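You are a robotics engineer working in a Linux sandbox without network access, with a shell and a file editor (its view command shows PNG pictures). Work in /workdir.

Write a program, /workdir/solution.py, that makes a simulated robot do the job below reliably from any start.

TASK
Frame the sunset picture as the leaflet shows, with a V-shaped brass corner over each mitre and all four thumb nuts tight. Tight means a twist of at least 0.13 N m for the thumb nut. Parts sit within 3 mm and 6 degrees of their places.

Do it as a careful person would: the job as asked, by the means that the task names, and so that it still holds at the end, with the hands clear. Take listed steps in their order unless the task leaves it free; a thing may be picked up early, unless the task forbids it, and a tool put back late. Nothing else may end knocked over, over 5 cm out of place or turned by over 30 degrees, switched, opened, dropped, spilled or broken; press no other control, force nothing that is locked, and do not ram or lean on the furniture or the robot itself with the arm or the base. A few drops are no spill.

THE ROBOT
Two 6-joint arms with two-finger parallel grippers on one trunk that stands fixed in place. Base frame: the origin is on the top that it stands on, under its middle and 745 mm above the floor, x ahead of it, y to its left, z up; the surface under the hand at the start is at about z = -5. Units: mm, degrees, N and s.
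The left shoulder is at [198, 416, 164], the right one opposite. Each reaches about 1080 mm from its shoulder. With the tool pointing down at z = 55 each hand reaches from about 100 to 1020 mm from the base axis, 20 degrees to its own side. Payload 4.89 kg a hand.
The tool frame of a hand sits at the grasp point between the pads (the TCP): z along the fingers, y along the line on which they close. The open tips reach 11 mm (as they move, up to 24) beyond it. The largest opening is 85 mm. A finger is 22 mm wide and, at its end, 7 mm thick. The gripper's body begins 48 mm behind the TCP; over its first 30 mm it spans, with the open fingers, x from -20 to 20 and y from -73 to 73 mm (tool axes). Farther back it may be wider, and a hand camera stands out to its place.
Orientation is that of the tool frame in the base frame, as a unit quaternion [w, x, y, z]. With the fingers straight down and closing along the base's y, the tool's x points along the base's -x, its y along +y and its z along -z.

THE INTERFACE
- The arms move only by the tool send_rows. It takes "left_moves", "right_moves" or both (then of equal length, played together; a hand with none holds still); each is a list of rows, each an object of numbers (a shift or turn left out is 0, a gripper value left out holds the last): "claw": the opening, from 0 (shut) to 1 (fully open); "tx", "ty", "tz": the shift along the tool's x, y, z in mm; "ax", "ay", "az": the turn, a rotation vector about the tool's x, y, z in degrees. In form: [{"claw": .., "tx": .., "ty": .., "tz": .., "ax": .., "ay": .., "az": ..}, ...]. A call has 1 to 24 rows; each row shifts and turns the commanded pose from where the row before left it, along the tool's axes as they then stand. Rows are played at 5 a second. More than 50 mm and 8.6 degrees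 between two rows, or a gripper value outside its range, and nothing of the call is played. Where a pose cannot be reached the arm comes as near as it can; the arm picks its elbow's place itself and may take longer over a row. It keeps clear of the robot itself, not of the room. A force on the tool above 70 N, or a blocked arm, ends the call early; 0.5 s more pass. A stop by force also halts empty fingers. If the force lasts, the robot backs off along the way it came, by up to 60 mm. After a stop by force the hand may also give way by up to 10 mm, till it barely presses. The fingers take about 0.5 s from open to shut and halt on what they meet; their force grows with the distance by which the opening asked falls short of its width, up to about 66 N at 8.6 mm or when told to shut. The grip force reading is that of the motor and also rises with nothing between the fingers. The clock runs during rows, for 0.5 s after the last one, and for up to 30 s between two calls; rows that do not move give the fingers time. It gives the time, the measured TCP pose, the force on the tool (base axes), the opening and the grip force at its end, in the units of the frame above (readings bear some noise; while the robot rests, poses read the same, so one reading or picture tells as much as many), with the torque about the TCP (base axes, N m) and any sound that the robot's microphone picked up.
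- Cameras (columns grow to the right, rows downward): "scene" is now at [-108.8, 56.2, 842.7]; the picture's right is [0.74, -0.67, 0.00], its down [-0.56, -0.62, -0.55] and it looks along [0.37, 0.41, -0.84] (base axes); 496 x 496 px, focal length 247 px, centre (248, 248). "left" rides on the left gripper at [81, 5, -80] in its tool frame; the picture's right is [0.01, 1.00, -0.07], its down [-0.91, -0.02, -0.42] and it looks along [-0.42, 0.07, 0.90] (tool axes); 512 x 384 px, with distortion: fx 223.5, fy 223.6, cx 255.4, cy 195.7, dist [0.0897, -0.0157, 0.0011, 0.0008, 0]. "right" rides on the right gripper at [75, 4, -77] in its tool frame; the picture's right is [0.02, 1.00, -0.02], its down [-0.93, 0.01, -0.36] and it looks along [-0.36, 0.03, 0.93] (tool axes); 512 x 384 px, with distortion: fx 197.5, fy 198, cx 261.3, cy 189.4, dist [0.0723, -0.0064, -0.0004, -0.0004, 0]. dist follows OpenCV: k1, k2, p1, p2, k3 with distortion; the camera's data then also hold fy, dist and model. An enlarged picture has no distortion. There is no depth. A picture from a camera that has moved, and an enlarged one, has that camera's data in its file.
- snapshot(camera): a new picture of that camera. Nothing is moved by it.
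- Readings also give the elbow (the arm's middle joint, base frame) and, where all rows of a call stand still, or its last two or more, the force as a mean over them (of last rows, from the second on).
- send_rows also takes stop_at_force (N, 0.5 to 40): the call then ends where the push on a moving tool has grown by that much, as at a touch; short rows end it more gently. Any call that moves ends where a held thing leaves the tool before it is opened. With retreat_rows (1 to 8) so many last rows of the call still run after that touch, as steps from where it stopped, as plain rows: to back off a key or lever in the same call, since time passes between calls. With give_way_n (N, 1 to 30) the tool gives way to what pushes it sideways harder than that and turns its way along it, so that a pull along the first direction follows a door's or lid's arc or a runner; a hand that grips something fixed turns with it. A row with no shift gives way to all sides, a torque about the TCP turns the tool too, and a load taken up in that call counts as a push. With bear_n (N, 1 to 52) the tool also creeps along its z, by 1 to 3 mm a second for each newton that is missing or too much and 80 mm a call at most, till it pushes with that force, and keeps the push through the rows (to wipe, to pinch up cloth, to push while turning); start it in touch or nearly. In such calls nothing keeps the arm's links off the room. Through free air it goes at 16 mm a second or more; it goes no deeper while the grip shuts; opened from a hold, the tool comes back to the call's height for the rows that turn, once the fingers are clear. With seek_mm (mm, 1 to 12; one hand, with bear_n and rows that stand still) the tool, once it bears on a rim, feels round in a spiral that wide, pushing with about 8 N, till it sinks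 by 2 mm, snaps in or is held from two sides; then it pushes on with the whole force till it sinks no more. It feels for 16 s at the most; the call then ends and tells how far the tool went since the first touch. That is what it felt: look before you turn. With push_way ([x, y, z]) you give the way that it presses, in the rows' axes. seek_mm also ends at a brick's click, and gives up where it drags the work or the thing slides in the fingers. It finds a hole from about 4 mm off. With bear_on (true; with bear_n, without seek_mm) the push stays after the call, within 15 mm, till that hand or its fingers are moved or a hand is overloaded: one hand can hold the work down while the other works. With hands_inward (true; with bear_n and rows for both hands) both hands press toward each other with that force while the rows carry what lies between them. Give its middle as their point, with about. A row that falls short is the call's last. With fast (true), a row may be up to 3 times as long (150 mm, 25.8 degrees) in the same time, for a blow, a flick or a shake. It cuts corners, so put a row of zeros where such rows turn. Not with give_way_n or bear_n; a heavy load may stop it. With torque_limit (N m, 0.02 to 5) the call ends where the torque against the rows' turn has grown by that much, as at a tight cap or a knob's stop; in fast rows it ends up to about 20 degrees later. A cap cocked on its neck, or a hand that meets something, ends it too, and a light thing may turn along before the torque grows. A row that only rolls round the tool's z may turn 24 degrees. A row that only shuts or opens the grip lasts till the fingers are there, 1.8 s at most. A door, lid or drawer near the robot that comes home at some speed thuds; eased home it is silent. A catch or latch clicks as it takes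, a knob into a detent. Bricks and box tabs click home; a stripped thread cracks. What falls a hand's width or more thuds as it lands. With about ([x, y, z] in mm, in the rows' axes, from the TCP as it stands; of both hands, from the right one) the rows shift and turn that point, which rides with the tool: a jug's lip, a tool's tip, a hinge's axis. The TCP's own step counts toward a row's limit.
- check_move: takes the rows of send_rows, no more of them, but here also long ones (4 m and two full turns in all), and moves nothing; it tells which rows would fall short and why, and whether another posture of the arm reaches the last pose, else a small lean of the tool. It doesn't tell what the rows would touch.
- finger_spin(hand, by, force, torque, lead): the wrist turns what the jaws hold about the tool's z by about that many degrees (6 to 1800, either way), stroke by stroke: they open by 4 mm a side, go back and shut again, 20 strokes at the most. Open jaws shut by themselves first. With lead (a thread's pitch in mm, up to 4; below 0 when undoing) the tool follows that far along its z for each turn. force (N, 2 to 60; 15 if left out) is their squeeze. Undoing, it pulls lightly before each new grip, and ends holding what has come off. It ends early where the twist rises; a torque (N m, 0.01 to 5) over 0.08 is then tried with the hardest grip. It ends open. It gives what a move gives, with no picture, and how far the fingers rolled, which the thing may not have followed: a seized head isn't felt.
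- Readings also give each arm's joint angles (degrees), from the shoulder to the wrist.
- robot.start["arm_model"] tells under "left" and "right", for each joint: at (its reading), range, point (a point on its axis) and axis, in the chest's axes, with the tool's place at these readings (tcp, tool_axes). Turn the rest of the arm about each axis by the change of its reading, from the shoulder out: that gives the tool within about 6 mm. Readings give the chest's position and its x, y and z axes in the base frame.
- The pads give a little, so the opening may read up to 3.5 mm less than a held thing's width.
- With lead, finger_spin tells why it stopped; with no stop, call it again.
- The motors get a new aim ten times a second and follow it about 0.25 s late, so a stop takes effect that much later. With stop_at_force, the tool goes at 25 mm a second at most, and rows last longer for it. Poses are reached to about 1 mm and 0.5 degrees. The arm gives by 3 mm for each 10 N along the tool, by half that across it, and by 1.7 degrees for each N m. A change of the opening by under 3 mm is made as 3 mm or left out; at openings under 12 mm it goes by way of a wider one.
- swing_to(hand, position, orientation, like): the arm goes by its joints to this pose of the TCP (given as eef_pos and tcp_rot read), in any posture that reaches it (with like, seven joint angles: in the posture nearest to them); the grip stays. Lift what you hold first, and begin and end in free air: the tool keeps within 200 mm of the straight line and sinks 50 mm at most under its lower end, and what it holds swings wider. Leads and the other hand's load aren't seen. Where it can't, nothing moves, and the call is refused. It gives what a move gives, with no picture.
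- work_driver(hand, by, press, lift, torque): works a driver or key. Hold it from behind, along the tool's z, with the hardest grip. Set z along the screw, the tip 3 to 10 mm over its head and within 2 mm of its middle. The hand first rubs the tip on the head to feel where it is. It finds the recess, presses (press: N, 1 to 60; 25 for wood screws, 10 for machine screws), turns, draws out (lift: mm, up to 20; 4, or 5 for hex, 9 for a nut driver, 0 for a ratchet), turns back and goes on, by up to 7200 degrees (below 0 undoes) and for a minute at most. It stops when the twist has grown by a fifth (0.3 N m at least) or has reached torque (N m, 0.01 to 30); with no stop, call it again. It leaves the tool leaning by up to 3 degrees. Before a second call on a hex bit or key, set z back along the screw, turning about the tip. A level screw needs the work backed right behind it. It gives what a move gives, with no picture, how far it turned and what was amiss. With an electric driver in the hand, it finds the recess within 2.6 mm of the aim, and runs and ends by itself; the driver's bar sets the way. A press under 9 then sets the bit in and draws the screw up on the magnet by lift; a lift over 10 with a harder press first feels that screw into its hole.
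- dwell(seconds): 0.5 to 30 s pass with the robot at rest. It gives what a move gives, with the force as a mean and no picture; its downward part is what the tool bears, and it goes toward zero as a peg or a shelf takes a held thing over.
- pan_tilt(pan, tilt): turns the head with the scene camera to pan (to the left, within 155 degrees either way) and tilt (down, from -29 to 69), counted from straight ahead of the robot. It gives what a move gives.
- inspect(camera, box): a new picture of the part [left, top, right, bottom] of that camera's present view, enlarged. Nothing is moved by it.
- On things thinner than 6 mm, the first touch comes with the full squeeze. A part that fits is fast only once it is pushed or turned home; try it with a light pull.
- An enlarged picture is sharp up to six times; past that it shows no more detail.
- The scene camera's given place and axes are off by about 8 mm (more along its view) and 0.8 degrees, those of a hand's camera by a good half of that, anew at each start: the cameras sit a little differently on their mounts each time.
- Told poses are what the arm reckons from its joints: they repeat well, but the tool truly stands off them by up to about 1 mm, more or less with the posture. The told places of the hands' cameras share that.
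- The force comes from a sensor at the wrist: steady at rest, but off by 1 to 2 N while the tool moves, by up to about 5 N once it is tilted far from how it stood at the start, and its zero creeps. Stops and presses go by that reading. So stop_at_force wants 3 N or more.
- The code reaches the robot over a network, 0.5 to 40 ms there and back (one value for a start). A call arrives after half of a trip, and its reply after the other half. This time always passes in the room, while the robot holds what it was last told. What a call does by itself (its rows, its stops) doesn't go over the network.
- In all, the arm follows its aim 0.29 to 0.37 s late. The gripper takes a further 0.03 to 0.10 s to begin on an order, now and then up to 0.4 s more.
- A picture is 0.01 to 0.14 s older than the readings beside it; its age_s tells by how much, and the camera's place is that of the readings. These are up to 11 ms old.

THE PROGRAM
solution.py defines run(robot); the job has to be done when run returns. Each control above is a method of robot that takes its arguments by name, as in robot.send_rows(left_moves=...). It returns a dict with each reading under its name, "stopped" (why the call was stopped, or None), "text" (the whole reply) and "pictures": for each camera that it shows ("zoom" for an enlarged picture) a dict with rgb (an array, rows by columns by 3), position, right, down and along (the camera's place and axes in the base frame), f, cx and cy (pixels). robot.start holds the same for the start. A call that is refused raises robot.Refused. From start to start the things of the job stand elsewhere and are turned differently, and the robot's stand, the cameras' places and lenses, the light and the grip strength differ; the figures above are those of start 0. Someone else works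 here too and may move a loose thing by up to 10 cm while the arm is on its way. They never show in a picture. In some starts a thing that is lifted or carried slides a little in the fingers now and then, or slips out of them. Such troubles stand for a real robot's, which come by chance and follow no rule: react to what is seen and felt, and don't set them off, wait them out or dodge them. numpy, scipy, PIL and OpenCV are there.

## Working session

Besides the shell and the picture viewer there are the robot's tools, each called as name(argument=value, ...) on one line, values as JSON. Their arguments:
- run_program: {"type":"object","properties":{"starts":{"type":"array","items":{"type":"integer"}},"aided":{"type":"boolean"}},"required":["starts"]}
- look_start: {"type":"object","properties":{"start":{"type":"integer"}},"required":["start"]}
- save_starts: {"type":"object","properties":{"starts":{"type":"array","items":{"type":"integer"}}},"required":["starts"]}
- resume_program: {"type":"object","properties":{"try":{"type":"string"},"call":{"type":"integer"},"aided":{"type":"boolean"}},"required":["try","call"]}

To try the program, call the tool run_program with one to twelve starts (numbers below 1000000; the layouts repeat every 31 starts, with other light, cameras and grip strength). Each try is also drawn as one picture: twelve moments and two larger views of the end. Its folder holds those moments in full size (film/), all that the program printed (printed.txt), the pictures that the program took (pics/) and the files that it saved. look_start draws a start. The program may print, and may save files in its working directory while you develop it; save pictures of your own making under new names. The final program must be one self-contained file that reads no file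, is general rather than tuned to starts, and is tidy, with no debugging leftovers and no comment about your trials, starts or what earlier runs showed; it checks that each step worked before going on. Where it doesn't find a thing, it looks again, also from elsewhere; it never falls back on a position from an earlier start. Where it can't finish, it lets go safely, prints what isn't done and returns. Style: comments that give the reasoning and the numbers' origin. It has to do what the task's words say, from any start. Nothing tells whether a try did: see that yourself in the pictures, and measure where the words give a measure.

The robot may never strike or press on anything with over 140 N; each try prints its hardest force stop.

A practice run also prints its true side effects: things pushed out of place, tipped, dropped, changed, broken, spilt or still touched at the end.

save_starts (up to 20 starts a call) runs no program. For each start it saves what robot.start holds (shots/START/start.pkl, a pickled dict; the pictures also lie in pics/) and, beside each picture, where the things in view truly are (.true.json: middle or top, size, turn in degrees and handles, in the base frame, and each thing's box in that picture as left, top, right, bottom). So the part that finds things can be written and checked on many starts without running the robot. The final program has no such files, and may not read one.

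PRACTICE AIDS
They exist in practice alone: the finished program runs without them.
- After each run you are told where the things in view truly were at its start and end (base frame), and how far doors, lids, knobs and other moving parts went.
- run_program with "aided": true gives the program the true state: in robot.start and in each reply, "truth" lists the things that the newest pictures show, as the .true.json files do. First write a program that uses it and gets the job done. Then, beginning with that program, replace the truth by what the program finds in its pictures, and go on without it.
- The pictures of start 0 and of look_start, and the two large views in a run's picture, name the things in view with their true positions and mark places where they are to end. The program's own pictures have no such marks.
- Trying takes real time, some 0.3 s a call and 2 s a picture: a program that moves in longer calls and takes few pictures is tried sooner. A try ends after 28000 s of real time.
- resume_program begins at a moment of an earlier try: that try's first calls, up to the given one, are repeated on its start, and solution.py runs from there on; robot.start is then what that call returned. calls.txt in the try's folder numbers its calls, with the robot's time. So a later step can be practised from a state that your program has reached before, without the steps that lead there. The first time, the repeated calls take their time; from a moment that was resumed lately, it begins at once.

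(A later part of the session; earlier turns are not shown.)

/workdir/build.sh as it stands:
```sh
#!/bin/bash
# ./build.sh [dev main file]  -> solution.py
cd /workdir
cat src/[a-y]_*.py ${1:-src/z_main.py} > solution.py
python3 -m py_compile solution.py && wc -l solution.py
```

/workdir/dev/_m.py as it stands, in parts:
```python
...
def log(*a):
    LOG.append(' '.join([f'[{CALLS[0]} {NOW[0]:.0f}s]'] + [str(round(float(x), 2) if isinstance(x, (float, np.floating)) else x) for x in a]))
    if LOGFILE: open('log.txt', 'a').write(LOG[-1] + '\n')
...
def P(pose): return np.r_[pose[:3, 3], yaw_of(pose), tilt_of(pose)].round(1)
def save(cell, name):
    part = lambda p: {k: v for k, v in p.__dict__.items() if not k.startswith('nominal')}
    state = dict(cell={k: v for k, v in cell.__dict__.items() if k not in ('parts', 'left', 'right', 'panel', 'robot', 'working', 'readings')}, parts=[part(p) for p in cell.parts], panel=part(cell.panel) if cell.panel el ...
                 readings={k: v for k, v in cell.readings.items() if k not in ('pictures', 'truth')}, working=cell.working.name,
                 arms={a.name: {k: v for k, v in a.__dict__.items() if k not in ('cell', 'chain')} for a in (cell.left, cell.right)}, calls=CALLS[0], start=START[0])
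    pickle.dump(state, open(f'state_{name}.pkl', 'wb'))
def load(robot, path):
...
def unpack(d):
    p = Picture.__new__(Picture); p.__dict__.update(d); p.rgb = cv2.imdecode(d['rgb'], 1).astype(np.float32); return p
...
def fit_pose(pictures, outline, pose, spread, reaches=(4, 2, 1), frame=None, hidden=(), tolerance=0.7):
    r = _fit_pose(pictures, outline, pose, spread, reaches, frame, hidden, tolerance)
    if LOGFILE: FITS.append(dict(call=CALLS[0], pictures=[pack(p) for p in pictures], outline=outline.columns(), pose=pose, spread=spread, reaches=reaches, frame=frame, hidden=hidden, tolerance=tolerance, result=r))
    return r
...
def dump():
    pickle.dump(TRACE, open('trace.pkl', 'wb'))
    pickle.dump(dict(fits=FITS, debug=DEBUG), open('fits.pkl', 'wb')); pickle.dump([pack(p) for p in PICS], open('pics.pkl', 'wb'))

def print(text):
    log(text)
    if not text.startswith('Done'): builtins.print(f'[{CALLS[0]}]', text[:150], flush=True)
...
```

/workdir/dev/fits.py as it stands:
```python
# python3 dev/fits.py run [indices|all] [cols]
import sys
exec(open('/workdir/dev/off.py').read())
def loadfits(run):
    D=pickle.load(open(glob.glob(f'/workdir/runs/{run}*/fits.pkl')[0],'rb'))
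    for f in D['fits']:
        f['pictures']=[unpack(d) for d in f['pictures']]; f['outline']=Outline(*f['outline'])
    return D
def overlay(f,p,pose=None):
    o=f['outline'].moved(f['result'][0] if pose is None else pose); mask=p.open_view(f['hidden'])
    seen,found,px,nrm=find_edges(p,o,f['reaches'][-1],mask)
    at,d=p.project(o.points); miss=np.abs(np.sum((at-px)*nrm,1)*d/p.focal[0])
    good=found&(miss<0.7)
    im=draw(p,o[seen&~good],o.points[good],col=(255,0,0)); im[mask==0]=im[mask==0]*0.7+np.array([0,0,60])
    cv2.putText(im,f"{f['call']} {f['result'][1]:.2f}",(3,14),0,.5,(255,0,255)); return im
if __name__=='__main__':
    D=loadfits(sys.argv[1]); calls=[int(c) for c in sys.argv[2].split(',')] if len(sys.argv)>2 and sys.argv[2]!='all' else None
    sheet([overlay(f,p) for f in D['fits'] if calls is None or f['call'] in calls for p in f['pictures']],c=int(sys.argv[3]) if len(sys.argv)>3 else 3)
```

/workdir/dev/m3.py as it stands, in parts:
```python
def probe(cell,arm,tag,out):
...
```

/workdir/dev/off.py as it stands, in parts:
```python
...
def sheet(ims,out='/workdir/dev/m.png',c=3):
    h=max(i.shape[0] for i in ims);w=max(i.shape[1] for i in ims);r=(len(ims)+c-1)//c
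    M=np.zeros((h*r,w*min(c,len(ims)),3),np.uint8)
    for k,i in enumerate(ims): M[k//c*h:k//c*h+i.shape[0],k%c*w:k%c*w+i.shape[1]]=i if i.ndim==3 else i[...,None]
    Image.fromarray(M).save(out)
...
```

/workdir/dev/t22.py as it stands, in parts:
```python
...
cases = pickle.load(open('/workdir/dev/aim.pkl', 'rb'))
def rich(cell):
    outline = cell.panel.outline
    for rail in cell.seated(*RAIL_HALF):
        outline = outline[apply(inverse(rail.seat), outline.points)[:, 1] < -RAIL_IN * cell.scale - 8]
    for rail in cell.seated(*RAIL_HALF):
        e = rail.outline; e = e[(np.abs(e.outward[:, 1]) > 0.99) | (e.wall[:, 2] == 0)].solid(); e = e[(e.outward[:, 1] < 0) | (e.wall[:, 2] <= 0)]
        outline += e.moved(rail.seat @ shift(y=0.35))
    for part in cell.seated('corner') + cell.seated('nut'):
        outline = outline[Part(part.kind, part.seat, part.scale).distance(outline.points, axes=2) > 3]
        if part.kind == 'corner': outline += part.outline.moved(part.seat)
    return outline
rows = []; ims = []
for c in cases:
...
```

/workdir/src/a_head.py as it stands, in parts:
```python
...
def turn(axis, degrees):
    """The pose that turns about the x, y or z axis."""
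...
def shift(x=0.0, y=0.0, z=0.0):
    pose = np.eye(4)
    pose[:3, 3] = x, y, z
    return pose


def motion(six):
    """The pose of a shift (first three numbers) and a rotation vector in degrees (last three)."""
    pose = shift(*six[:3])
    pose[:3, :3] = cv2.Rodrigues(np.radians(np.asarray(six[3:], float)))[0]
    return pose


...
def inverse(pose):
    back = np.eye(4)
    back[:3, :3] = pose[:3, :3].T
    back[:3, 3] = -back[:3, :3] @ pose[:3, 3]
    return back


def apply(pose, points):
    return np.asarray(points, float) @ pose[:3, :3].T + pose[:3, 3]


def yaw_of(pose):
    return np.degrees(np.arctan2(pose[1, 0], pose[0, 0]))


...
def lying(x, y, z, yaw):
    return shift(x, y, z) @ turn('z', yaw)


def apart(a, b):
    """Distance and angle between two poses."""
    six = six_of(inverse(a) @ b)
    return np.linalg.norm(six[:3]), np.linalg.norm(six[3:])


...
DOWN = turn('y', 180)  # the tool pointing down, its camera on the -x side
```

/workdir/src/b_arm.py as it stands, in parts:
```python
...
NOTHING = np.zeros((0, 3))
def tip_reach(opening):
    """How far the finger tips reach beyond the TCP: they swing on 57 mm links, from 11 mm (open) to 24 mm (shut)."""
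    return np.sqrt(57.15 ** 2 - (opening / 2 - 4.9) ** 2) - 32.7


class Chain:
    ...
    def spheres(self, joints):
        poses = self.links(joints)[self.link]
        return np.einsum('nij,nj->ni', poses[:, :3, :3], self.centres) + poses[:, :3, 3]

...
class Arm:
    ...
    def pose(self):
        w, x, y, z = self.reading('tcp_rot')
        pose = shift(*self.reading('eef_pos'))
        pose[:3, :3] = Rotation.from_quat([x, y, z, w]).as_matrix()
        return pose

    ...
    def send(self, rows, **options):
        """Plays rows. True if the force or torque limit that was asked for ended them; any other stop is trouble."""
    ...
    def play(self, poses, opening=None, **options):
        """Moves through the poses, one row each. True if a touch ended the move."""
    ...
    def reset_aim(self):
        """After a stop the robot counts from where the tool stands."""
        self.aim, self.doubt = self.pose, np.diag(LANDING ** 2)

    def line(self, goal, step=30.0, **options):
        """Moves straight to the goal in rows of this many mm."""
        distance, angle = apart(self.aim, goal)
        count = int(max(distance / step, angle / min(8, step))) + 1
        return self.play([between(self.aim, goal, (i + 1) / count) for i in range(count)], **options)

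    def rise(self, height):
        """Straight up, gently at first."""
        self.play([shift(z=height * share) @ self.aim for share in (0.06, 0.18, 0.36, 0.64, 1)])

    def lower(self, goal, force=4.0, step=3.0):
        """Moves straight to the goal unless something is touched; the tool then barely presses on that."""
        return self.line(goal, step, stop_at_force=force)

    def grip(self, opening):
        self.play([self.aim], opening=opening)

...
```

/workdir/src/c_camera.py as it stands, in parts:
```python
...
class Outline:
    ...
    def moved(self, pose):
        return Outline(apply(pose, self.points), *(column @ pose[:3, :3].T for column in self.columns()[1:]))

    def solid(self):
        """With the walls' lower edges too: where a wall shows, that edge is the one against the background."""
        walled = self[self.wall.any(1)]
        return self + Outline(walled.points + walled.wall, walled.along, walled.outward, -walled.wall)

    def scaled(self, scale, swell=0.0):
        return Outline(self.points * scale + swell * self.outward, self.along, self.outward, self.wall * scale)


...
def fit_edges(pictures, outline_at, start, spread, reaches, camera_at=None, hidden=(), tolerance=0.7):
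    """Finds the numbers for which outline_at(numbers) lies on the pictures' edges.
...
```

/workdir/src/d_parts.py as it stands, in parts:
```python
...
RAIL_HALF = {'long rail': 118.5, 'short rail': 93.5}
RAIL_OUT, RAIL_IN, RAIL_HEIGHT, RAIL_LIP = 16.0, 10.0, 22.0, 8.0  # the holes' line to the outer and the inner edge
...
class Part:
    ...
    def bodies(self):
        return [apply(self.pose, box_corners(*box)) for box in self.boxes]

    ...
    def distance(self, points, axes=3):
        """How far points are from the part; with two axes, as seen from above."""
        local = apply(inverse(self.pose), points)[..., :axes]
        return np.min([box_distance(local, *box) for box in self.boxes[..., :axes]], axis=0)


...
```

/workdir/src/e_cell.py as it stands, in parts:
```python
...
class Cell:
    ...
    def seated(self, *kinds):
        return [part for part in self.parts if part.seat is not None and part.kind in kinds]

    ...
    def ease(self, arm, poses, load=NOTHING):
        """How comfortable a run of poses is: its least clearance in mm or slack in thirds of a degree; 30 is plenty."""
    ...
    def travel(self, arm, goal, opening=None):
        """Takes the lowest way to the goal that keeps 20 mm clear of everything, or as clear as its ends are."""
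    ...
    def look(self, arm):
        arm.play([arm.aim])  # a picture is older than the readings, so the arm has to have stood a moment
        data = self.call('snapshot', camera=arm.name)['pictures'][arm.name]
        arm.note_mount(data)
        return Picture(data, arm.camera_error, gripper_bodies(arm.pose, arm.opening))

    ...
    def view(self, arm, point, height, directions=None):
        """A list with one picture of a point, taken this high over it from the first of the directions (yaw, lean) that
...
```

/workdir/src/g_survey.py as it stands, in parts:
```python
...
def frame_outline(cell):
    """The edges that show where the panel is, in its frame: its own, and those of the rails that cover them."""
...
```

```bash
cd /workdir && cat > dev/p5.py <<'EOF'
def run(robot):
    global LOGFILE
    LOGFILE = True
    try:
        cell = load(robot, '/workdir/runs/031_start102/state_6.pkl'); CALLS[0] = 232
        arm, s = cell.left, cell.scale; arm.reset_aim(); arm.load = NOTHING; z0 = cell.table
        def rails(tag):
            builtins.print(tag, arm.pose[:3, 3].round(1), arm.force, [(t['centre'], t['yaw'], t['tilt']) for t in TRUTH['now'] if t['name'] == 'long frame rail'])
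        def views(pose):
            for aside in (-70, 0, 70): cell.view(arm, pose[:3, 3] + aside * turn('z', yaw_of(pose))[:3, 1], 200)
        tent = lying(280, -185, 4, -6) @ turn('x', 49) @ shift(0, -3 * s, -11 * s)
        over = lying(368, -43, z0 + 11 * s, 202) @ turn('x', 180) @ shift(0, -3 * s, -11 * s)
        views(over); views(tent); rails('start')
        def drag(pose, contact, pivot, degrees, aside, bear):
            contact, pivot = (apply(pose, [0, y * s, z * s]) for y, z in (contact, pivot))
            axis = lying(*pivot, yaw_of(pose))
            tools = [lying(*contact, yaw_of(pose)) @ shift(0, aside, tip_reach(0)) @ turn('z', yaw) @ DOWN for yaw in (90, -90)]
            tool = max(tools, key=lambda t: cell.ease(arm, [t]))
            cell.travel(arm, shift(z=25) @ tool, opening=0)
            arm.lower(shift(z=-3) @ tool, force=3); rails('touch'); builtins.print(arm.pose[2, 3] - tool[2, 3])
            first = shift(z=-0.8) @ arm.aim
            path = [shift(*apply(axis @ turn('x', a) @ inverse(axis), contact) - contact) @ first for a in np.linspace(0, degrees, 16)]
            for i in range(0, 16, 4):
                arm.play(path[i:i + 4]); rails('drag')
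            arm.rise(40); cell.look(arm); rails('end')
        drag(tent, (16, 22), (4, 0), -49, 0, 0)
        # carry the upside-down rail to a free place
        tool = lying(368, -43, z0 + 3 + tip_reach(26), 22) @ DOWN
        cell.travel(arm, shift(z=40) @ tool @ shift(x=25), opening=40)
        arm.lower(tool @ shift(x=25)); arm.play([arm.aim] * 3); rails('at'); arm.grip(0); hold = inverse(arm.aim) @ over; arm.rise(20); arm.play([arm.aim] * 3); rails('up')
        place = lying(280, -115, z0 + 11 * s, 180) @ turn('x', 180) @ shift(0, -3 * s, -11 * s)
        arm.line(shift(z=20) @ place @ inverse(hold)); arm.lower(shift(z=-2) @ place @ inverse(hold)); rails('down')
        for sign in (1, -1):
            arm.send([{'tx': 2.0 * sign}] * 5, bear_n=15); rails('friction')
        arm.reset_aim(); arm.line(shift(z=4.5) @ arm.aim); arm.reset_aim(); rails('eased')
        arm.grip(40); arm.rise(40); cell.look(arm); rails('put')
        save(cell, 'put')
        drag(place, (12, 0), (16, 22), 70, -11, 0)
        views(place)
    except Exception: builtins.print(traceback.format_exc()[-700:])
    dump()
EOF
cat > dev/p.sh <<'EOF'
#!/bin/bash
# dev/p.sh probe.py : build a probe with its own run()
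cd /workdir; cat src/z_main.py dev/devlib.py $1 > dev/_m.py; ./build.sh dev/_m.py
EOF
chmod +x dev/p.sh; dev/p.sh dev/p5.py
```

```text
2112 solution.py
```

resume_program(try="031_start102", call=232, aided=true)

```text
start 102: the program ran to its end; ended at 503 s after 60 calls; force stops 0; side effects: none; picture: runs/032_start102/film.png
truly, at the start (base frame, mm): frame back panel middle [257.0, 62.0, 20.0], turned -177.0 degrees; black spacer middle [446.0, 399.0, 10.0], turned 70.0 degrees; cream window mount middle [269.0, 394.0, 9.0], turned 91.0 degrees; long frame rail middle [279.0, -177.0, 7.0], turned 179.0 degrees; short frame rail middle [317.0, -223.0, 7.0], turned -2.0 degrees; long frame rail middle [386.0, -84.0, 7.0], turned 20.0 degrees; short frame rail middle [33.0, -190.0, 7.0], turned -121.0 degrees; brass corner middle [257.0, -281.0, 10.0], turned -105.0 degrees; brass corner middle [337.0, -294.0, 10.0], turned -86.0 degrees; brass corner middle [417.0, -298.0, 10.0], turned 91.0 degrees; brass corner middle [494.0, -302.0, 10.0], turned 109.0 degrees; thumb nut middle [404.0, 216.0, 3.0], turned 35.0 degrees; thumb nut middle [486.0, 36.0, 3.0], turned -165.0 degrees; light switch rocker middle [704.0, 390.0, 450.0], turned to 7.0 degrees (shut -7.0, open 7.0); corner rest middle [378.0, -300.0, 3.0], turned -96.0 degrees; framing leaflet middle [614.0, 27.0, 132.0], turned -89.0 degrees
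truly, at the end (base frame, mm): frame back panel middle [257.0, 62.0, 20.0], turned -177.0 degrees; sunset picture middle [258.0, 61.0, 11.0], turned -177.0 degrees; cream window mount middle [257.0, 61.0, 18.0], turned 3.0 degrees; clear pane middle [258.0, 61.0, 21.0], turned 3.0 degrees; long frame rail middle [282.0, -175.0, 7.0], turned 174.0 degrees; short frame rail middle [317.0, -226.0, 7.0], turned -4.0 degrees; long frame rail middle [280.0, -122.0, 7.0], turned 0.0 degrees; short frame rail middle [33.0, -190.0, 7.0], turned -121.0 degrees; brass corner middle [257.0, -281.0, 10.0], turned -105.0 degrees; brass corner middle [337.0, -294.0, 10.0], turned -86.0 degrees; brass corner middle [417.0, -298.0, 10.0], turned 91.0 degrees; brass corner middle [494.0, -302.0, 10.0], turned 109.0 degrees; corner rest middle [378.0, -300.0, 3.0], turned -96.0 degrees; folded orange t-shirt middle [327.0, -569.0, 26.0]; folded orange t-shirt middle [336.0, -567.0, 6.0]; framing leaflet middle [614.0, 27.0, 132.0], turned -89.0 degrees
truly, parts that move: light switch rocker turns from -7 (shut) to 7 (open) degrees: 7 at the start, 7 to 7 on the way, 7 at the end
start [ 299.1 -159.9   99.9] [ 1.2 -0.3  0.5] [([280.0, -185.0, 4.0], 174.0, 49), ([368.0, -43.0, 7.0], 22.0, 180)]
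touch [ 280.2 -184.9   43.7] [0.4 0.1 0.8] [([280.0, -185.0, 4.0], 174.0, 49), ([368.0, -43.0, 7.0], 22.0, 180)]
-0.7908191446722128
drag [ 280.7 -181.    44. ] [ 0.8 -1.2  0.9] [([281.0, -182.0, 4.0], 174.0, 44), ([368.0, -43.0, 7.0], 22.0, 180)]
drag [ 281.4 -175.9   44.7] [ 0.1 -0.8  0.5] [([281.0, -180.0, 5.0], 174.0, 34), ([368.0, -43.0, 7.0], 22.0, 180)]
drag [ 281.9 -170.1   44.4] [ 1.  -0.4  2.3] [([281.0, -178.0, 6.0], 174.0, 20), ([368.0, -43.0, 7.0], 22.0, 180)]
drag [ 281.9 -165.4   41.4] [-0.1 -0.5  1.2] [([282.0, -175.0, 7.0], 174.0, 0), ([368.0, -43.0, 7.0], 22.0, 180)]
end [ 281.9 -165.    80.8] [ 0.6 -0.4 -0.3] [([282.0, -175.0, 7.0], 174.0, 0), ([368.0, -43.0, 7.0], 22.0, 180)]
at [344.6 -52.1  32. ] [ 0.2 -0.9  1. ] [([282.0, -175.0, 7.0], 174.0, 0), ([368.0, -43.0, 7.0], 22.0, 180)]
up [344.3 -51.8  52.1] [ 0.9 -1.3 -0.9] [([282.0, -175.0, 7.0], 174.0, 0), ([370.0, -48.0, 27.0], 22.0, 180)]
down [ 254.6 -114.6   32.1] [ 0.  -0.3  0.4] [([282.0, -175.0, 7.0], 174.0, 0), ([280.0, -121.0, 7.0], 0.0, 180)]
friction [ 247.5 -115.8   31.9] [ 5.3  0.  13.7] [([282.0, -175.0, 7.0], 174.0, 0), ([273.0, -122.0, 7.0], 0.0, 180)]
friction [ 254.  -116.1   31.8] [-3.8 -1.  14.2] [([282.0, -175.0, 7.0], 174.0, 0), ([279.0, -122.0, 7.0], 0.0, 180)]
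eased [ 254.7 -115.6   31.9] [-1.3 -1.4  5.3] [([282.0, -175.0, 7.0], 174.0, 0), ([280.0, -122.0, 7.0], 0.0, 180)]
put [ 254.6 -114.7   69.7] [ 0.5 -0.4  0. ] [([282.0, -175.0, 7.0], 174.0, 0), ([280.0, -122.0, 7.0], 0.0, 180)]
touch [280.1 -95.3  38.7] [ 0.2 -0.2  0.2] [([282.0, -175.0, 7.0], 174.0, 0), ([280.0, -122.0, 7.0], 0.0, 180)]
-3.545183220407999
drag [279.9 -90.1  37.9] [ 0.  -0.8  0.1] [([282.0, -175.0, 7.0], 174.0, 0), ([280.0, -122.0, 7.0], 0.0, 180)]
drag [280.4 -83.3  36.7] [ 0.1 -0.5 -0.1] [([282.0, -175.0, 7.0], 174.0, 0), ([280.0, -122.0, 7.0], 0.0, 180)]
drag [280.1 -77.2  33.5] [ 0.9 -0.4  0.3] [([282.0, -175.0, 7.0], 174.0, 0), ([280.0, -122.0, 7.0], 0.0, 180)]
drag [280.1 -73.2  28. ] [ 0.5 -0.5 -0.3] [([282.0, -175.0, 7.0], 174.0, 0), ([280.0, -122.0, 7.0], 0.0, 180)]
end [280.  -72.9  68.1] [ 0.8 -0.8 -0.3] [([282.0, -175.0, 7.0], 174.0, 0), ([280.0, -122.0, 7.0], 0.0, 180)]
```

```bash
cd /workdir
cat > dev/slips.py <<'EOF'
import pickle, glob, sys, numpy as np
for run in sorted(glob.glob(f'/workdir/runs/{sys.argv[1]}*')):
    try: T = pickle.load(open(run + '/trace.pkl', 'rb'))
    except Exception: continue
    L = open(run + '/log.txt').read().split('\n'); g = None
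    for l in L:
        if not l.startswith('['): continue
        c = int(l[1:].split()[0]); w = l.split('] ', 1)[1]
        if w.startswith('grip '): g = (c, w)
        if g and ('Trouble' in w) and any(k in w for k in ('left the tool', 'slipped', 'shifted', 'foot of')):
            rows = [t for t in T if g[0] <= t['call'] <= c and t['name'] == 'send_rows']; h = 'left' if 'left_moves' in rows[0]['args'] else 'right'
            print(run.split('/')[-1], g, w[-60:]); print('    ', [(t['call'], round(t['time'] - rows[0]['time'], 1), int(np.linalg.norm(np.subtract(t[h + '_eef_pos'], rows[0][h + '_eef_pos'])[:2])), int(t[h + '_eef_pos'][2] - rows[0][h + '_eef_pos'][2]), t[h + '_opening'], int(t[h + '_grip_force'])) for t in rows[1:5]])
EOF
python3 dev/slips.py 0; python3 dev/pp.py 031_start107 t nut 410 450;  python3 dev/pp.py 031_start96 t corner 300 335; grep -n "Trouble" runs/031_start107/log.txt | cut -c1-170
```

```text
031_start102 (61, 'grip picture 2.9 2.86') ble with the picture: the foot of the picture met something.
     [(62, 1.7, 0, 40, 2.9, 82), (63, 8.0, 172, 195, 2.9, 81), (64, 13.4, 389, 193, 2.9, 82), (65, 15.7, 415, 50, 2.9, 82)]
031_start102 (215, 'grip long rail 24.8 24.81') g left the tool; the commanded pose is now the measured one.
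     [(216, 1.7, 0, 39, 24.8, 87), (217, 3.0, 65, 68, 0.0, 63)]
031_start102 (229, 'grip long rail 24.8 24.81') g left the tool; the commanded pose is now the measured one.
     [(230, 1.7, 0, 40, 24.8, 87), (231, 3.1, 19, 68, 0.0, 65)]
031_start109 (401, 'grip corner 16.7 16.36') g left the tool; the commanded pose is now the measured one.
     [(402, 1.7, 0, 39, 16.7, 0), (403, 2.2, 0, 40, 0.0, 76)]
031_start96 (322, 'grip corner 17.6 16.93') g left the tool; the commanded pose is now the measured one.
     [(323, 1.7, 0, 39, 17.6, 74), (324, 5.2, 159, 75, 0.0, 59)]
314 [((190, -298, 9), -82, 0), ((269, -297, 9), -74, 0), ((316, -299, 1), -90, 0), ((352, -296, 9), -77, 0), ((445, -297, 9), -90, 0)]
330 [((222, -165, -4), -138, 180), ((269, -297, 9), -74, 0), ((316, -299, 1), -90, 0), ((352, -296, 9), -77, 0), ((445, -297, 9), -90, 0)]
223:[479 772s] Trouble with a thumb nut: the right arm ended 7 mm and 1 degrees off its aim.Traceback (most recent call last):
  File "/workdir/dev/slips.py", line 5, in <module>
    L = open(run + '/log.txt').read().split('\n'); g = None
        ~~~~^^^^^^^^^^^^^^^^^^
FileNotFoundError: [Errno 2] No such file or directory: '/workdir/runs/032_start102/log.txt'
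```

```bash
cd /workdir && tail -22 runs/031_start109/log.txt | cut -c1-220; cat > dev/t23.py <<'EOF'
__name__ = 'x'
exec(open('/workdir/dev/off.py').read())
run = '/workdir/runs/031_start109'
cell = load(None, run + '/state_14.pkl'); T = pickle.load(open(run + '/trace.pkl', 'rb'))
for t in T:
    if t['call'] >= 394 and t['name'] == 'send_rows' and t['call'] < 425:
        cell.readings.update(t); a, b = cell.left, cell.right
        A, B = a.chain.spheres(a.joints), b.chain.spheres(b.joints)
        D = np.linalg.norm(A[:, None] - B, axis=2) - a.chain.radii[:, None] - b.chain.radii; i, j = np.unravel_index(D.argmin(), D.shape)
        print(t['call'], P(a.pose), D.min().round(), a.chain.link[i], i, b.chain.link[j], j, B[j].round(), [l[:200] for l in t['text'].split('\n') if 'reach' in l or 'meet' in l])
print(b.joints, len(A))
EOF
python3 dev/t23.py
```

```text
[428 692s]    seen corner [ 220.5 -639.2   10.1  120.7    0. ] 0.14
[428 692s]    seen corner [ 221.7 -694.2   10.1 -165.2    0. ] 0.1
[428 692s]    seen corner [ 459.3 -446.3   10.1  -90.8    0. ] 0.09
[428 692s]    seen corner [ 420.5 -407.6   10.1   69.2    0. ] 0.06
[429 692s] measure corner [ 1.07 -1.24 -0.02  0.    0.   -2.1 ] 1.0
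[429 692s] plan corner left lean 30 [2.51]
[430 695s]    TEXT left hand out of reach, approached as far as the arm can: row 7 (row 7: the arm would meet the other arm; short by 14.0 mm and 4.0 degrees)
[430 695s] Trouble with a brass corner: the left arm: a pose is out of reach.
[433 698s]    TEXT left hand out of reach, approached as far as the arm can: row 2 (row 2: the arm would meet the other arm; short by 7.0 mm and 0.0 degrees)
[433 698s] Trouble letting go: the left arm: a pose is out of reach.
[436 701s]    TEXT left hand out of reach, approached as far as the arm can: row 1 (row 1: the arm would meet the other arm; short by 4.0 mm and 0.0 degrees)
[436 701s] Trouble letting go: the left arm: a pose is out of reach.
[436 701s] plan corner left lean 30 [2.51]
[437 704s]    TEXT left hand out of reach, approached as far as the arm can: row 10 (row 10: the arm would meet the other arm; short by 2.0 mm and 4.0 degrees)
[437 704s] Trouble with a brass corner: the left arm: a pose is out of reach.
[440 707s]    TEXT left hand out of reach, approached as far as the arm can: row 1 (row 1: the arm would meet the other arm; short by 4.0 mm and 0.0 degrees)
[440 707s] Trouble letting go: the left arm: a pose is out of reach.
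[443 710s]    TEXT left hand out of reach, approached as far as the arm can: row 1 (row 1: the arm would meet the other arm; short by 4.0 mm and 0.0 degrees)
[443 710s] Trouble letting go: the left arm: a pose is out of reach.
[443 710s] NOT DONE from step 14
[446 713s] final panel [355.1   5.3  11.   88.1   0. ] 0.93
[448 723s] Done: taking the hands clear.
395 [-105.8  705.1  430.3  -60.1    0.1] 463.0 2 20 2 17 [ -23. -209.  556.] []
396 [-105.8  705.1  430.3  -60.1    0.1] 463.0 2 20 2 17 [ -24. -208.  556.] []
399 [-105.8  705.1  430.3  -60.1    0.1] 464.0 2 20 2 17 [ -12. -214.  561.] []
400 [-105.8  705.1  430.3  -60.1    0.1] 466.0 2 20 2 17 [  12. -225.  570.] []
401 [-105.8  705.1  430.3  -60.1    0.1] 466.0 2 20 2 17 [  12. -225.  570.] []
402 [-105.8  705.1  430.3  -60.1    0.1] 463.0 2 20 2 17 [ -39. -201.  548.] []
403 [-105.8  705.1  430.3  -60.1    0.1] 463.0 2 20 2 17 [ -41. -201.  548.] []
404 [-105.8  705.1  430.3  -60.1    0.1] 463.0 2 20 2 17 [ -41. -201.  548.] []
405 [-105.8  705.1  430.3  -60.1    0.1] 463.0 2 20 2 17 [ -41. -201.  548.] []
406 [-105.8  705.1  430.3  -60.1    0.1] 466.0 2 20 2 17 [ -84. -181.  521.] []
407 [-105.6  705.1  430.3  -60.1    0.1] 534.0 2 20 2 20 [ 204. -325.  553.] []
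408 [567.3 476.4 408.9 175.5   4.3] 487.0 2 17 2 20 [ 204. -324.  552.] []
409 [ 278.7 -167.8  365.2   94.9    7.5] 95.0 5 43 2 20 [ 204. -324.  552.] []
410 [ 151.5 -219.6  355.3   81.7    8.4] 41.0 5 43 2 20 [ 204. -324.  552.] []
411 [ 151.9 -219.6  355.2   81.8    8.3] 40.0 5 43 2 20 [ 204. -324.  552.] []
413 [168.8 -92.9 331.6 -98.1   9.9] 118.0 5 58 2 20 [ 204. -324.  552.] []
414 [168.9 -93.  331.6 -98.2   9.9] 118.0 5 58 2 20 [ 204. -324.  552.] []
416 [201.7 139.5 330.2 -98.2  10.3] 331.0 5 58 2 20 [ 204. -324.  552.] []
417 [201.6 139.7 330.2 -98.1  10.1] 331.0 5 58 2 20 [ 204. -324.  552.] []
419 [217.8 253.4 353.8 -98.2   7.8] 411.0 5 58 2 20 [ 204. -324.  552.] []
420 [217.7 253.6 353.8 -98.2   8. ] 411.0 5 58 2 20 [ 204. -324.  552.] []
422 [267.2 605.4 330.1 -98.2  10.2] 389.0 2 17 2 20 [ 204. -324.  552.] []
423 [267.4 604.9 330.2 -98.2  10. ] 388.0 2 17 2 20 [ 204. -324.  552.] []
[-144.2  -24.    96.2   72.2   89.8  -24.1] 60
```

```bash
cd /workdir && sed -i "s/t\['call'\] >= 394/t['call'] >= 426/; s/t\['call'\] < 425/t['call'] < 441/; s/l\[:200\]/l[-70:]/" dev/t23.py && python3 dev/t23.py; grep -E "plan corner|grip corner" runs/031_start109/log.txt | tail -8 | cut -c1-120; python3 dev/pp.py 031_start109 t "brass corner" 395 430
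```

```text
426 [ 240.9 -346.9  208.3   81.    21.7] 35.0 5 41 2 20 [ 204. -324.  552.] []
427 [ 241.3 -346.7  208.3   81.    21.8] 35.0 5 41 2 20 [ 204. -324.  552.] []
430 [ 220.4 -451.3   97.3   36.3   29.3] 47.0 5 45 1 9 [ 172. -509.  250.] ['7: the arm would meet the other arm; short by 14.0 mm and 4.0 degrees)']
431 [ 220.5 -451.2   97.6   36.3   29.3] 46.0 5 45 1 9 [ 172. -509.  250.] []
432 [ 220.5 -451.2   97.6   36.3   29.3] 46.0 5 45 1 9 [ 172. -509.  250.] []
433 [ 220.5 -451.1  100.4   36.3   29.3] 45.0 5 45 1 9 [ 172. -509.  250.] [' 2: the arm would meet the other arm; short by 7.0 mm and 0.0 degrees)']
434 [ 220.4 -451.   100.4   36.3   29.3] 45.0 5 45 1 9 [ 172. -509.  250.] []
435 [ 220.4 -451.   100.4   36.3   29.3] 45.0 5 45 1 9 [ 172. -509.  250.] []
436 [ 220.4 -451.   100.4   36.3   29.3] 45.0 5 45 1 9 [ 172. -509.  250.] [' 1: the arm would meet the other arm; short by 4.0 mm and 0.0 degrees)']
437 [ 239.1 -428.9  118.7  113.5   28.8] 39.0 5 47 1 8 [ 156. -521.  207.] ['10: the arm would meet the other arm; short by 2.0 mm and 4.0 degrees)']
438 [ 239.  -428.9  118.7  113.4   28.7] 40.0 5 47 1 8 [ 156. -521.  207.] []
439 [ 239.  -428.9  118.7  113.4   28.7] 40.0 5 47 1 8 [ 156. -521.  207.] []
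440 [ 239.  -428.9  118.7  113.4   28.7] 40.0 5 47 1 8 [ 156. -521.  207.] [' 1: the arm would meet the other arm; short by 4.0 mm and 0.0 degrees)']
[-144.2  -24.    96.2   72.2   89.8  -24.1] 60
[364 586s] plan corner right lean 15 [7.55 2.47]
[372 598s] grip corner 16.7 16.36
[390 626s] plan corner right lean 30 [2.47]
[394 631s] plan corner right lean 30 [2.43]
[401 641s] grip corner 16.7 16.36
[424 680s] plan corner left lean 30 [2.51]
[429 692s] plan corner left lean 30 [2.51]
[436 701s] plan corner left lean 30 [2.51]
412 [((215, -444, 12), 121, 0), ((296, -74, 34), -2, 0), ((409, -77, 34), 88, 0), ((415, 84, 34), 178, 0)]
```

```bash
cd /workdir && cat > dev/t24.py <<'EOF'
__name__ = 'x'
exec(open('/workdir/dev/fits.py').read())
cases = pickle.load(open('/workdir/dev/aim.pkl', 'rb'))
def rich(cell, inner=True):
    outline = cell.panel.outline
    for rail in cell.seated(*RAIL_HALF):
        outline = outline[apply(inverse(rail.seat), outline.points)[:, 1] < -RAIL_IN * cell.scale - 8]
    for rail in cell.seated(*RAIL_HALF):
        e = rail.outline; e = e[(np.abs(e.outward[:, 1]) > 0.99) & (e.wall[:, 2] < 0)].solid(); e = e[(e.outward[:, 1] < 0) | (e.wall[:, 2] <= 0)]
        outline += e.moved(rail.seat @ shift(y=0.35))
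    for part in cell.seated('corner'):
        outline = outline[Part(part.kind, part.seat, part.scale).distance(outline.points, axes=2) > 3]
    return outline
rows = []
for c in cases:
    cell = load(None, f"{c['run']}/state_{c['step']}.pkl"); s = cell.scale
    if not cell.seated('long rail') or np.linalg.norm(c['true']) > 20: continue
    seat = c['seat'].copy(); seat[:3, 3] *= s / c['s']
    if apart(c['panel'], c['prior'])[1] > 90: seat = turn('z', 180) @ seat; c['true'] = -c['true']
    pics = [unpack(d) for d in c['pics']][::len(c['pics']) // 2]
    for i, p in enumerate(pics): p.hidden = list(p.hidden) + Part(c['kind'], c['tool'][i] @ c['inhand'], s).bodies()
    def err(panel, inhand=c['inhand']): return (inverse(panel) @ c['tool'][1] @ inhand - seat)[:2, 3] - c['true']
    o = rich(cell); sp = (4, 4, 1e-3, 1e-3, 1e-3, 2)
    a, sa = fit_pose(pics[:1], o, c['prior'], sp, (4, 2, 1))
    b, sb = fit_pose(pics[:1], o, c['prior'], (2, 2, 0.3, 1e-3, 1e-3, 1), (4, 2.5, 2), tolerance=1.2)
    d, sd = fit_pose(pics, o, c['prior'], (2, 2, 0.3, 1e-3, 1e-3, 1), (4, 2.5, 2), tolerance=1.2)
    r = [np.linalg.norm(err(x)) for x in (c['old'], c['prior'], a, b, d)]; rows.append(r + [sa, sb, sd, c['kind'] in RAIL_HALF])
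    if max(r[2:]) > 1.6 or sb < 0.75: print(c['run'][-3:], c['call'], c['kind'][0], c['hand'][0], np.array(rows[-1]))
rows = np.array(rows)
for k in (0, 1): print(np.sqrt((rows[rows[:, -1] == k] ** 2).mean(0)), rows[rows[:, -1] == k].min(0)[5:8])
run = '/workdir/runs/031_start101'; cell = load(None, run + '/state_7.pkl')
pics = [unpack(d) for d in pickle.load(open(run + '/pics.pkl', 'rb')) if 192 < d['call'] <= 220]; print(len(pics), P(cell.panel.pose), [t for t in pics[-1].truth if 'panel' in t['name']])
for name, o in (('old', frame_outline(cell)), ('rich', rich(cell))):
  for sp in (8, 1):
    guess = cell.panel.pose
    n, share = fit_edges(pics, lambda n: o.scaled(1, n[10]).moved(guess @ lying(*n[6:10])), [0] * 11, [5, 5, 5, 0.5, 0.5, 0.5, sp, sp, 0.3, sp / 2.5, 0.05], (16, 10, 6, 4, 2, 1.2, 1), camera_at=lambda picture, numbers: picture.told @ motion(numbers[:6]))
    print(name, sp, n, share)
sheet([overlay(dict(outline=o, result=(guess @ lying(*n[6:10]), share), hidden=(), reaches=(1.5,), call=p.call), p) for p in pics[:6]])
EOF
python3 dev/t24.py
```

```text
100 255 s l [0.97 1.11 3.25 2.79 1.28 0.62 0.91 0.79 1.  ]
100 285 c l [2.13 2.1  2.71 2.94 2.78 0.63 0.85 0.87 0.  ]
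100 313 c l [3.09 2.01 1.44 1.69 1.74 0.61 0.96 0.88 0.  ]
107 226 s l [2.84 1.95 1.71 1.76 1.79 0.99 0.99 0.98 1.  ]
107 251 s l [2.98 2.27 0.95 0.43 1.96 0.58 0.85 0.77 1.  ]
107 341 c r [1.92 1.18 1.69 1.65 1.64 0.91 0.95 0.93 0.  ]
107 397 c r [2.79 0.58 1.94 1.96 1.27 0.75 0.85 0.84 0.  ]
107 652 n r [0.38 1.51 0.41 0.39 0.31 0.68 0.73 0.81 0.  ]
109 261 s l [0.97 0.58 1.75 1.62 0.6  0.69 0.95 0.86 1.  ]
t94 291 s l [1.7  2.02 1.47 1.42 1.6  0.67 0.99 0.98 1.  ]
t94 351 c l [0.79 0.91 1.83 1.91 0.95 0.66 0.82 0.86 0.  ]
t94 379 c l [4.1  0.67 3.83 1.03 1.09 0.74 0.96 0.93 0.  ]
t94 410 c l [2.03 2.17 1.55 1.68 1.62 0.82 0.78 0.83 0.  ]
t94 438 n l [4.61 3.21 2.99 3.08 2.94 0.77 0.99 0.8  0.  ]
t94 521 n l [0.68 1.28 0.97 1.13 0.96 0.67 0.67 0.77 0.  ]
t94 710 n l [2.7  2.96 1.73 1.72 1.68 0.76 0.91 0.76 0.  ]
t96 226 s l [1.39 1.21 2.62 2.53 0.71 0.66 0.76 0.85 1.  ]
t96 348 c l [1.82 1.42 1.73 1.85 1.87 0.71 0.93 0.93 0.  ]
t96 405 c l [4.47 1.57 2.87 2.83 1.97 0.57 0.65 0.74 0.  ]
t97 250 s l [1.15 0.8  1.56 1.54 1.85 0.83 0.96 0.97 1.  ]
t97 478 n l [1.7  0.43 1.21 1.44 1.89 0.83 0.97 0.98 0.  ]
t98 250 s l [1.68 1.7  0.59 0.42 2.11 0.74 0.99 0.9  1.  ]
t98 412 c l [2.89 3.09 2.47 3.31 0.69 0.71 0.76 0.89 0.  ]
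t98 459 c l [4.42 3.92 0.27 4.7  0.82 0.67 0.72 0.86 0.  ]
[2.1  1.48 1.52 1.66 1.28 0.78 0.88 0.89 0.  ] [0.57 0.65 0.74]
[1.34 1.36 1.39 1.32 1.17 0.83 0.95 0.93 1.  ] [0.58 0.76 0.77]
9 [254.9 202.6   8.6 174.7   0. ] [{'name': 'frame back panel', 'centre': [255.0, 203.0, 20.0], 'size': [239.0, 189.0, 48.0], 'yaw': -6.0, 'tilt': 0, 'foot_top_z': [-5.0, 44.0]}]
old 8 [ -6.18   3.91 -18.16   0.53  -0.4    2.02  -3.12   6.97   0.33  -2.54   0.05] 0.4536173990235242
old 1 [ -6.04   4.47 -18.25   0.61  -0.17   0.69  -3.28   6.89   0.56  -1.11   0.03] 0.413854351687389
rich 8 [ -0.19   7.99 -12.69   1.52  -1.19   0.14  -5.59   8.4   -0.09  -0.7    0.07] 0.4163237311385459
rich 1 [  1.73   9.35 -12.28   1.52  -1.32  -0.16  -4.01   6.67   0.15  -0.52   0.06] 0.441884107082345
```

View /workdir/dev/m.png

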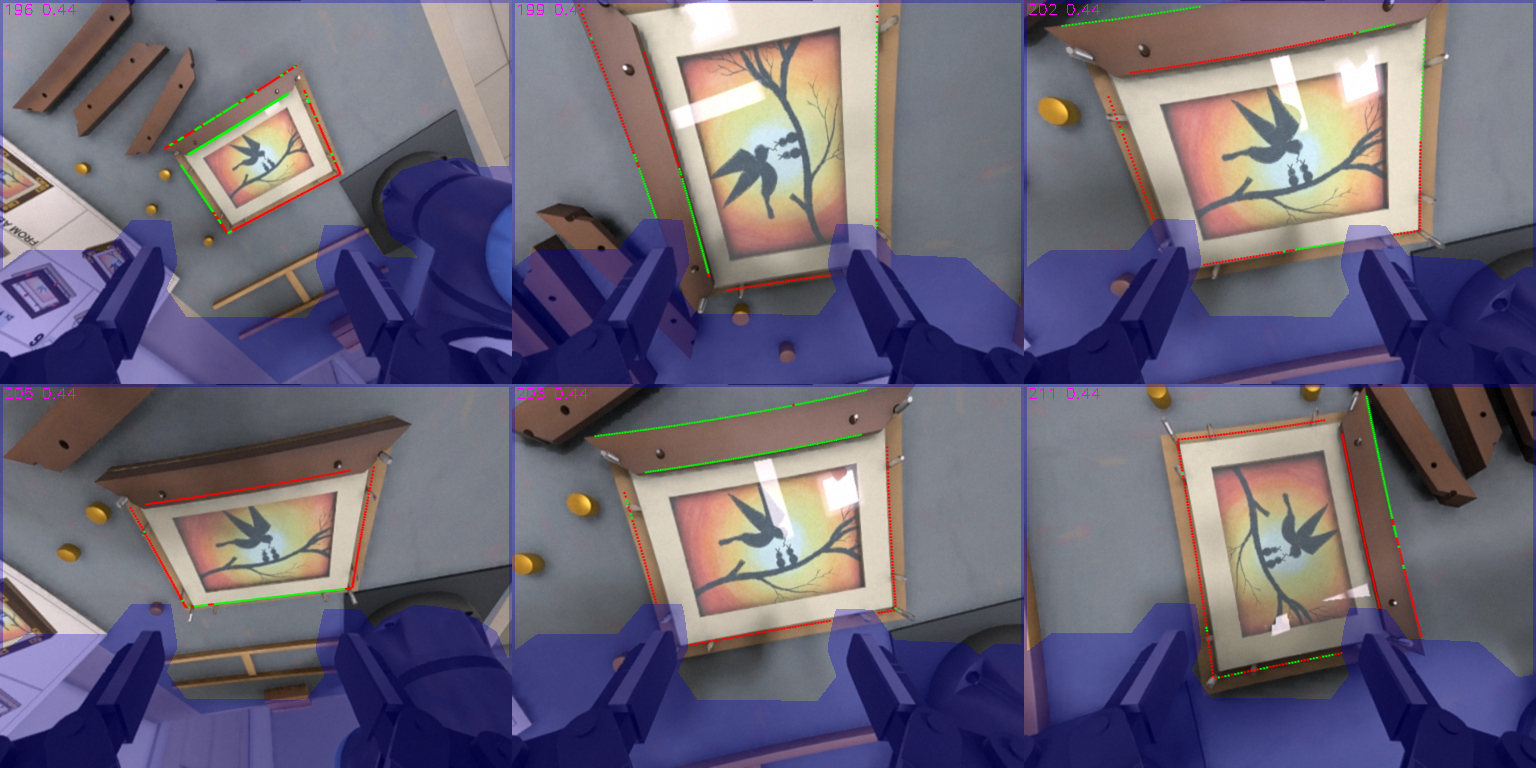

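```bash
cd /workdir && python3 - <<'EOF'
s=open('dev/t24.py').read()
a=s.index('def rich'); b=s.index('rows = []')
s=s[:a]+'''def rich(cell):
    outline = cell.panel.outline
    for rail in cell.seated(*RAIL_HALF):
        outline = outline[apply(inverse(rail.seat), outline.points)[:, 1] < -RAIL_IN * cell.scale - 8]
    for rail in cell.seated(*RAIL_HALF):
        e = rail.outline; e = e[(e.outward[:, 1] > 0.99) & (e.wall[:, 2] < 0)]
        outline += e.moved(rail.seat @ shift(y=0.3))
    for part in cell.seated('mount'):
        e = part.outline; outline += e[np.sum(e.points * e.outward, 1) < 0].moved(part.seat)
    return outline
'''+s[b:]
s=s.replace("for sp in (8, 1):","for sp in (16, 10, 7):").replace("sp, sp, 0.3, sp / 2.5, 0.05], (16, 10, 6,","3, 3, 0.3, 1, 0.05], (sp, min(sp, 10), 6,")
open('dev/t24.py','w').write(s)
EOF
python3 dev/t24.py
```

```text
100 228 s l [1.37 2.31 1.89 1.75 1.29 0.85 0.99 1.   1.  ]
100 285 c l [2.13 2.1  2.69 2.85 2.65 0.83 0.99 0.97 0.  ]
100 313 c l [3.09 2.01 1.55 1.7  1.56 0.7  1.   0.96 0.  ]
107 226 s l [2.84 1.95 1.65 1.71 1.76 0.93 0.99 0.96 1.  ]
107 251 s l [2.98 2.27 2.55 2.55 1.96 0.95 0.96 0.97 1.  ]
107 397 c r [2.79 0.58 1.72 1.49 1.49 0.72 1.   0.99 0.  ]
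t94 379 c l [4.1  0.67 3.3  3.51 1.14 0.8  0.99 0.93 0.  ]
t94 410 c l [2.03 2.17 1.75 1.85 1.87 0.94 0.96 0.9  0.  ]
t94 438 n l [4.61 3.21 3.04 3.06 2.86 0.94 0.96 0.83 0.  ]
t94 710 n l [2.7  2.96 1.53 2.48 1.62 0.96 1.   0.92 0.  ]
t97 250 s l [1.15 0.8  1.51 1.49 1.72 0.98 0.97 0.97 1.  ]
t97 478 n l [1.7  0.43 1.11 1.35 1.83 0.97 0.96 0.97 0.  ]
t98 250 s l [1.68 1.7  4.69 4.42 1.53 0.73 0.99 0.87 1.  ]
t98 307 c l [0.68 1.31 1.38 1.08 1.7  1.   1.   1.   0.  ]
t98 363 c l [3.63 0.23 2.88 0.31 3.84 0.67 0.86 0.89 0.  ]
t98 412 c l [2.89 3.09 2.86 3.13 3.31 0.92 0.87 0.9  0.  ]
t98 459 c l [4.42 3.92 4.08 4.47 4.45 0.91 0.86 0.9  0.  ]
[2.1  1.48 1.59 1.63 1.65 0.91 0.95 0.94 0.  ] [0.67 0.81 0.83]
[1.34 1.36 1.53 1.49 1.08 0.95 0.99 0.97 1.  ] [0.73 0.94 0.87]
9 [254.9 202.6   8.6 174.7   0. ] [{'name': 'frame back panel', 'centre': [255.0, 203.0, 20.0], 'size': [239.0, 189.0, 48.0], 'yaw': -6.0, 'tilt': 0, 'foot_top_z': [-5.0, 44.0]}]
old 16 [ -6.17   4.   -18.18   0.55  -0.37   1.85  -3.14   6.96   0.38  -2.36   0.05] 0.45381882770870335
old 10 [-3.    0.5   0.84  0.01 -0.17 -0.66  0.2  -0.09 -0.17  0.28 -0.02] 0.9052088221492257
old 7 [-3.01  0.52  0.85  0.01 -0.17 -0.66  0.22 -0.1  -0.17  0.29 -0.02] 0.9049733570159858
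rich 16 [  1.95  10.01 -13.62   1.62  -1.22  -1.23  -4.48   7.85  -0.47   0.5   -0.01] 0.34121996303142327
rich 10 [-2.94  0.56  0.86  0.02 -0.18 -0.69  0.13 -0.26 -0.2   0.32 -0.1 ] 0.9056047197640118
rich 7 [-2.99  0.56  0.88  0.02 -0.16 -0.7   0.14 -0.28 -0.22  0.34 -0.1 ] 0.9095617529880478
```

```bash
cd /workdir && python3 - <<'EOF'
s=open('dev/t24.py').read()
s=s[:s.index("rows = np.array(rows)")].replace("rows = []","rows = []; ims = []").replace("    cell = load(","    if (c['run'][-2:], c['call']) not in (('98', 250), ('98', 363), ('94', 379)): continue\n    cell = load(")
s+="    ims += [overlay(dict(outline=o, result=(a, sa), hidden=(), reaches=(1.5,), call=c['call']), p) for p in pics]\nsheet(ims[::2] + ims[1::2])\n"
open('dev/t25.py','w').write(s)
EOF
python3 dev/t25.py
```

```text
t94 379 c l [4.1  0.67 3.3  3.51 1.14 0.8  0.99 0.93 0.  ]
t98 250 s l [1.68 1.7  4.69 4.42 1.53 0.73 0.99 0.87 1.  ]
t98 363 c l [3.63 0.23 2.88 0.31 3.84 0.67 0.86 0.89 0.  ]
```

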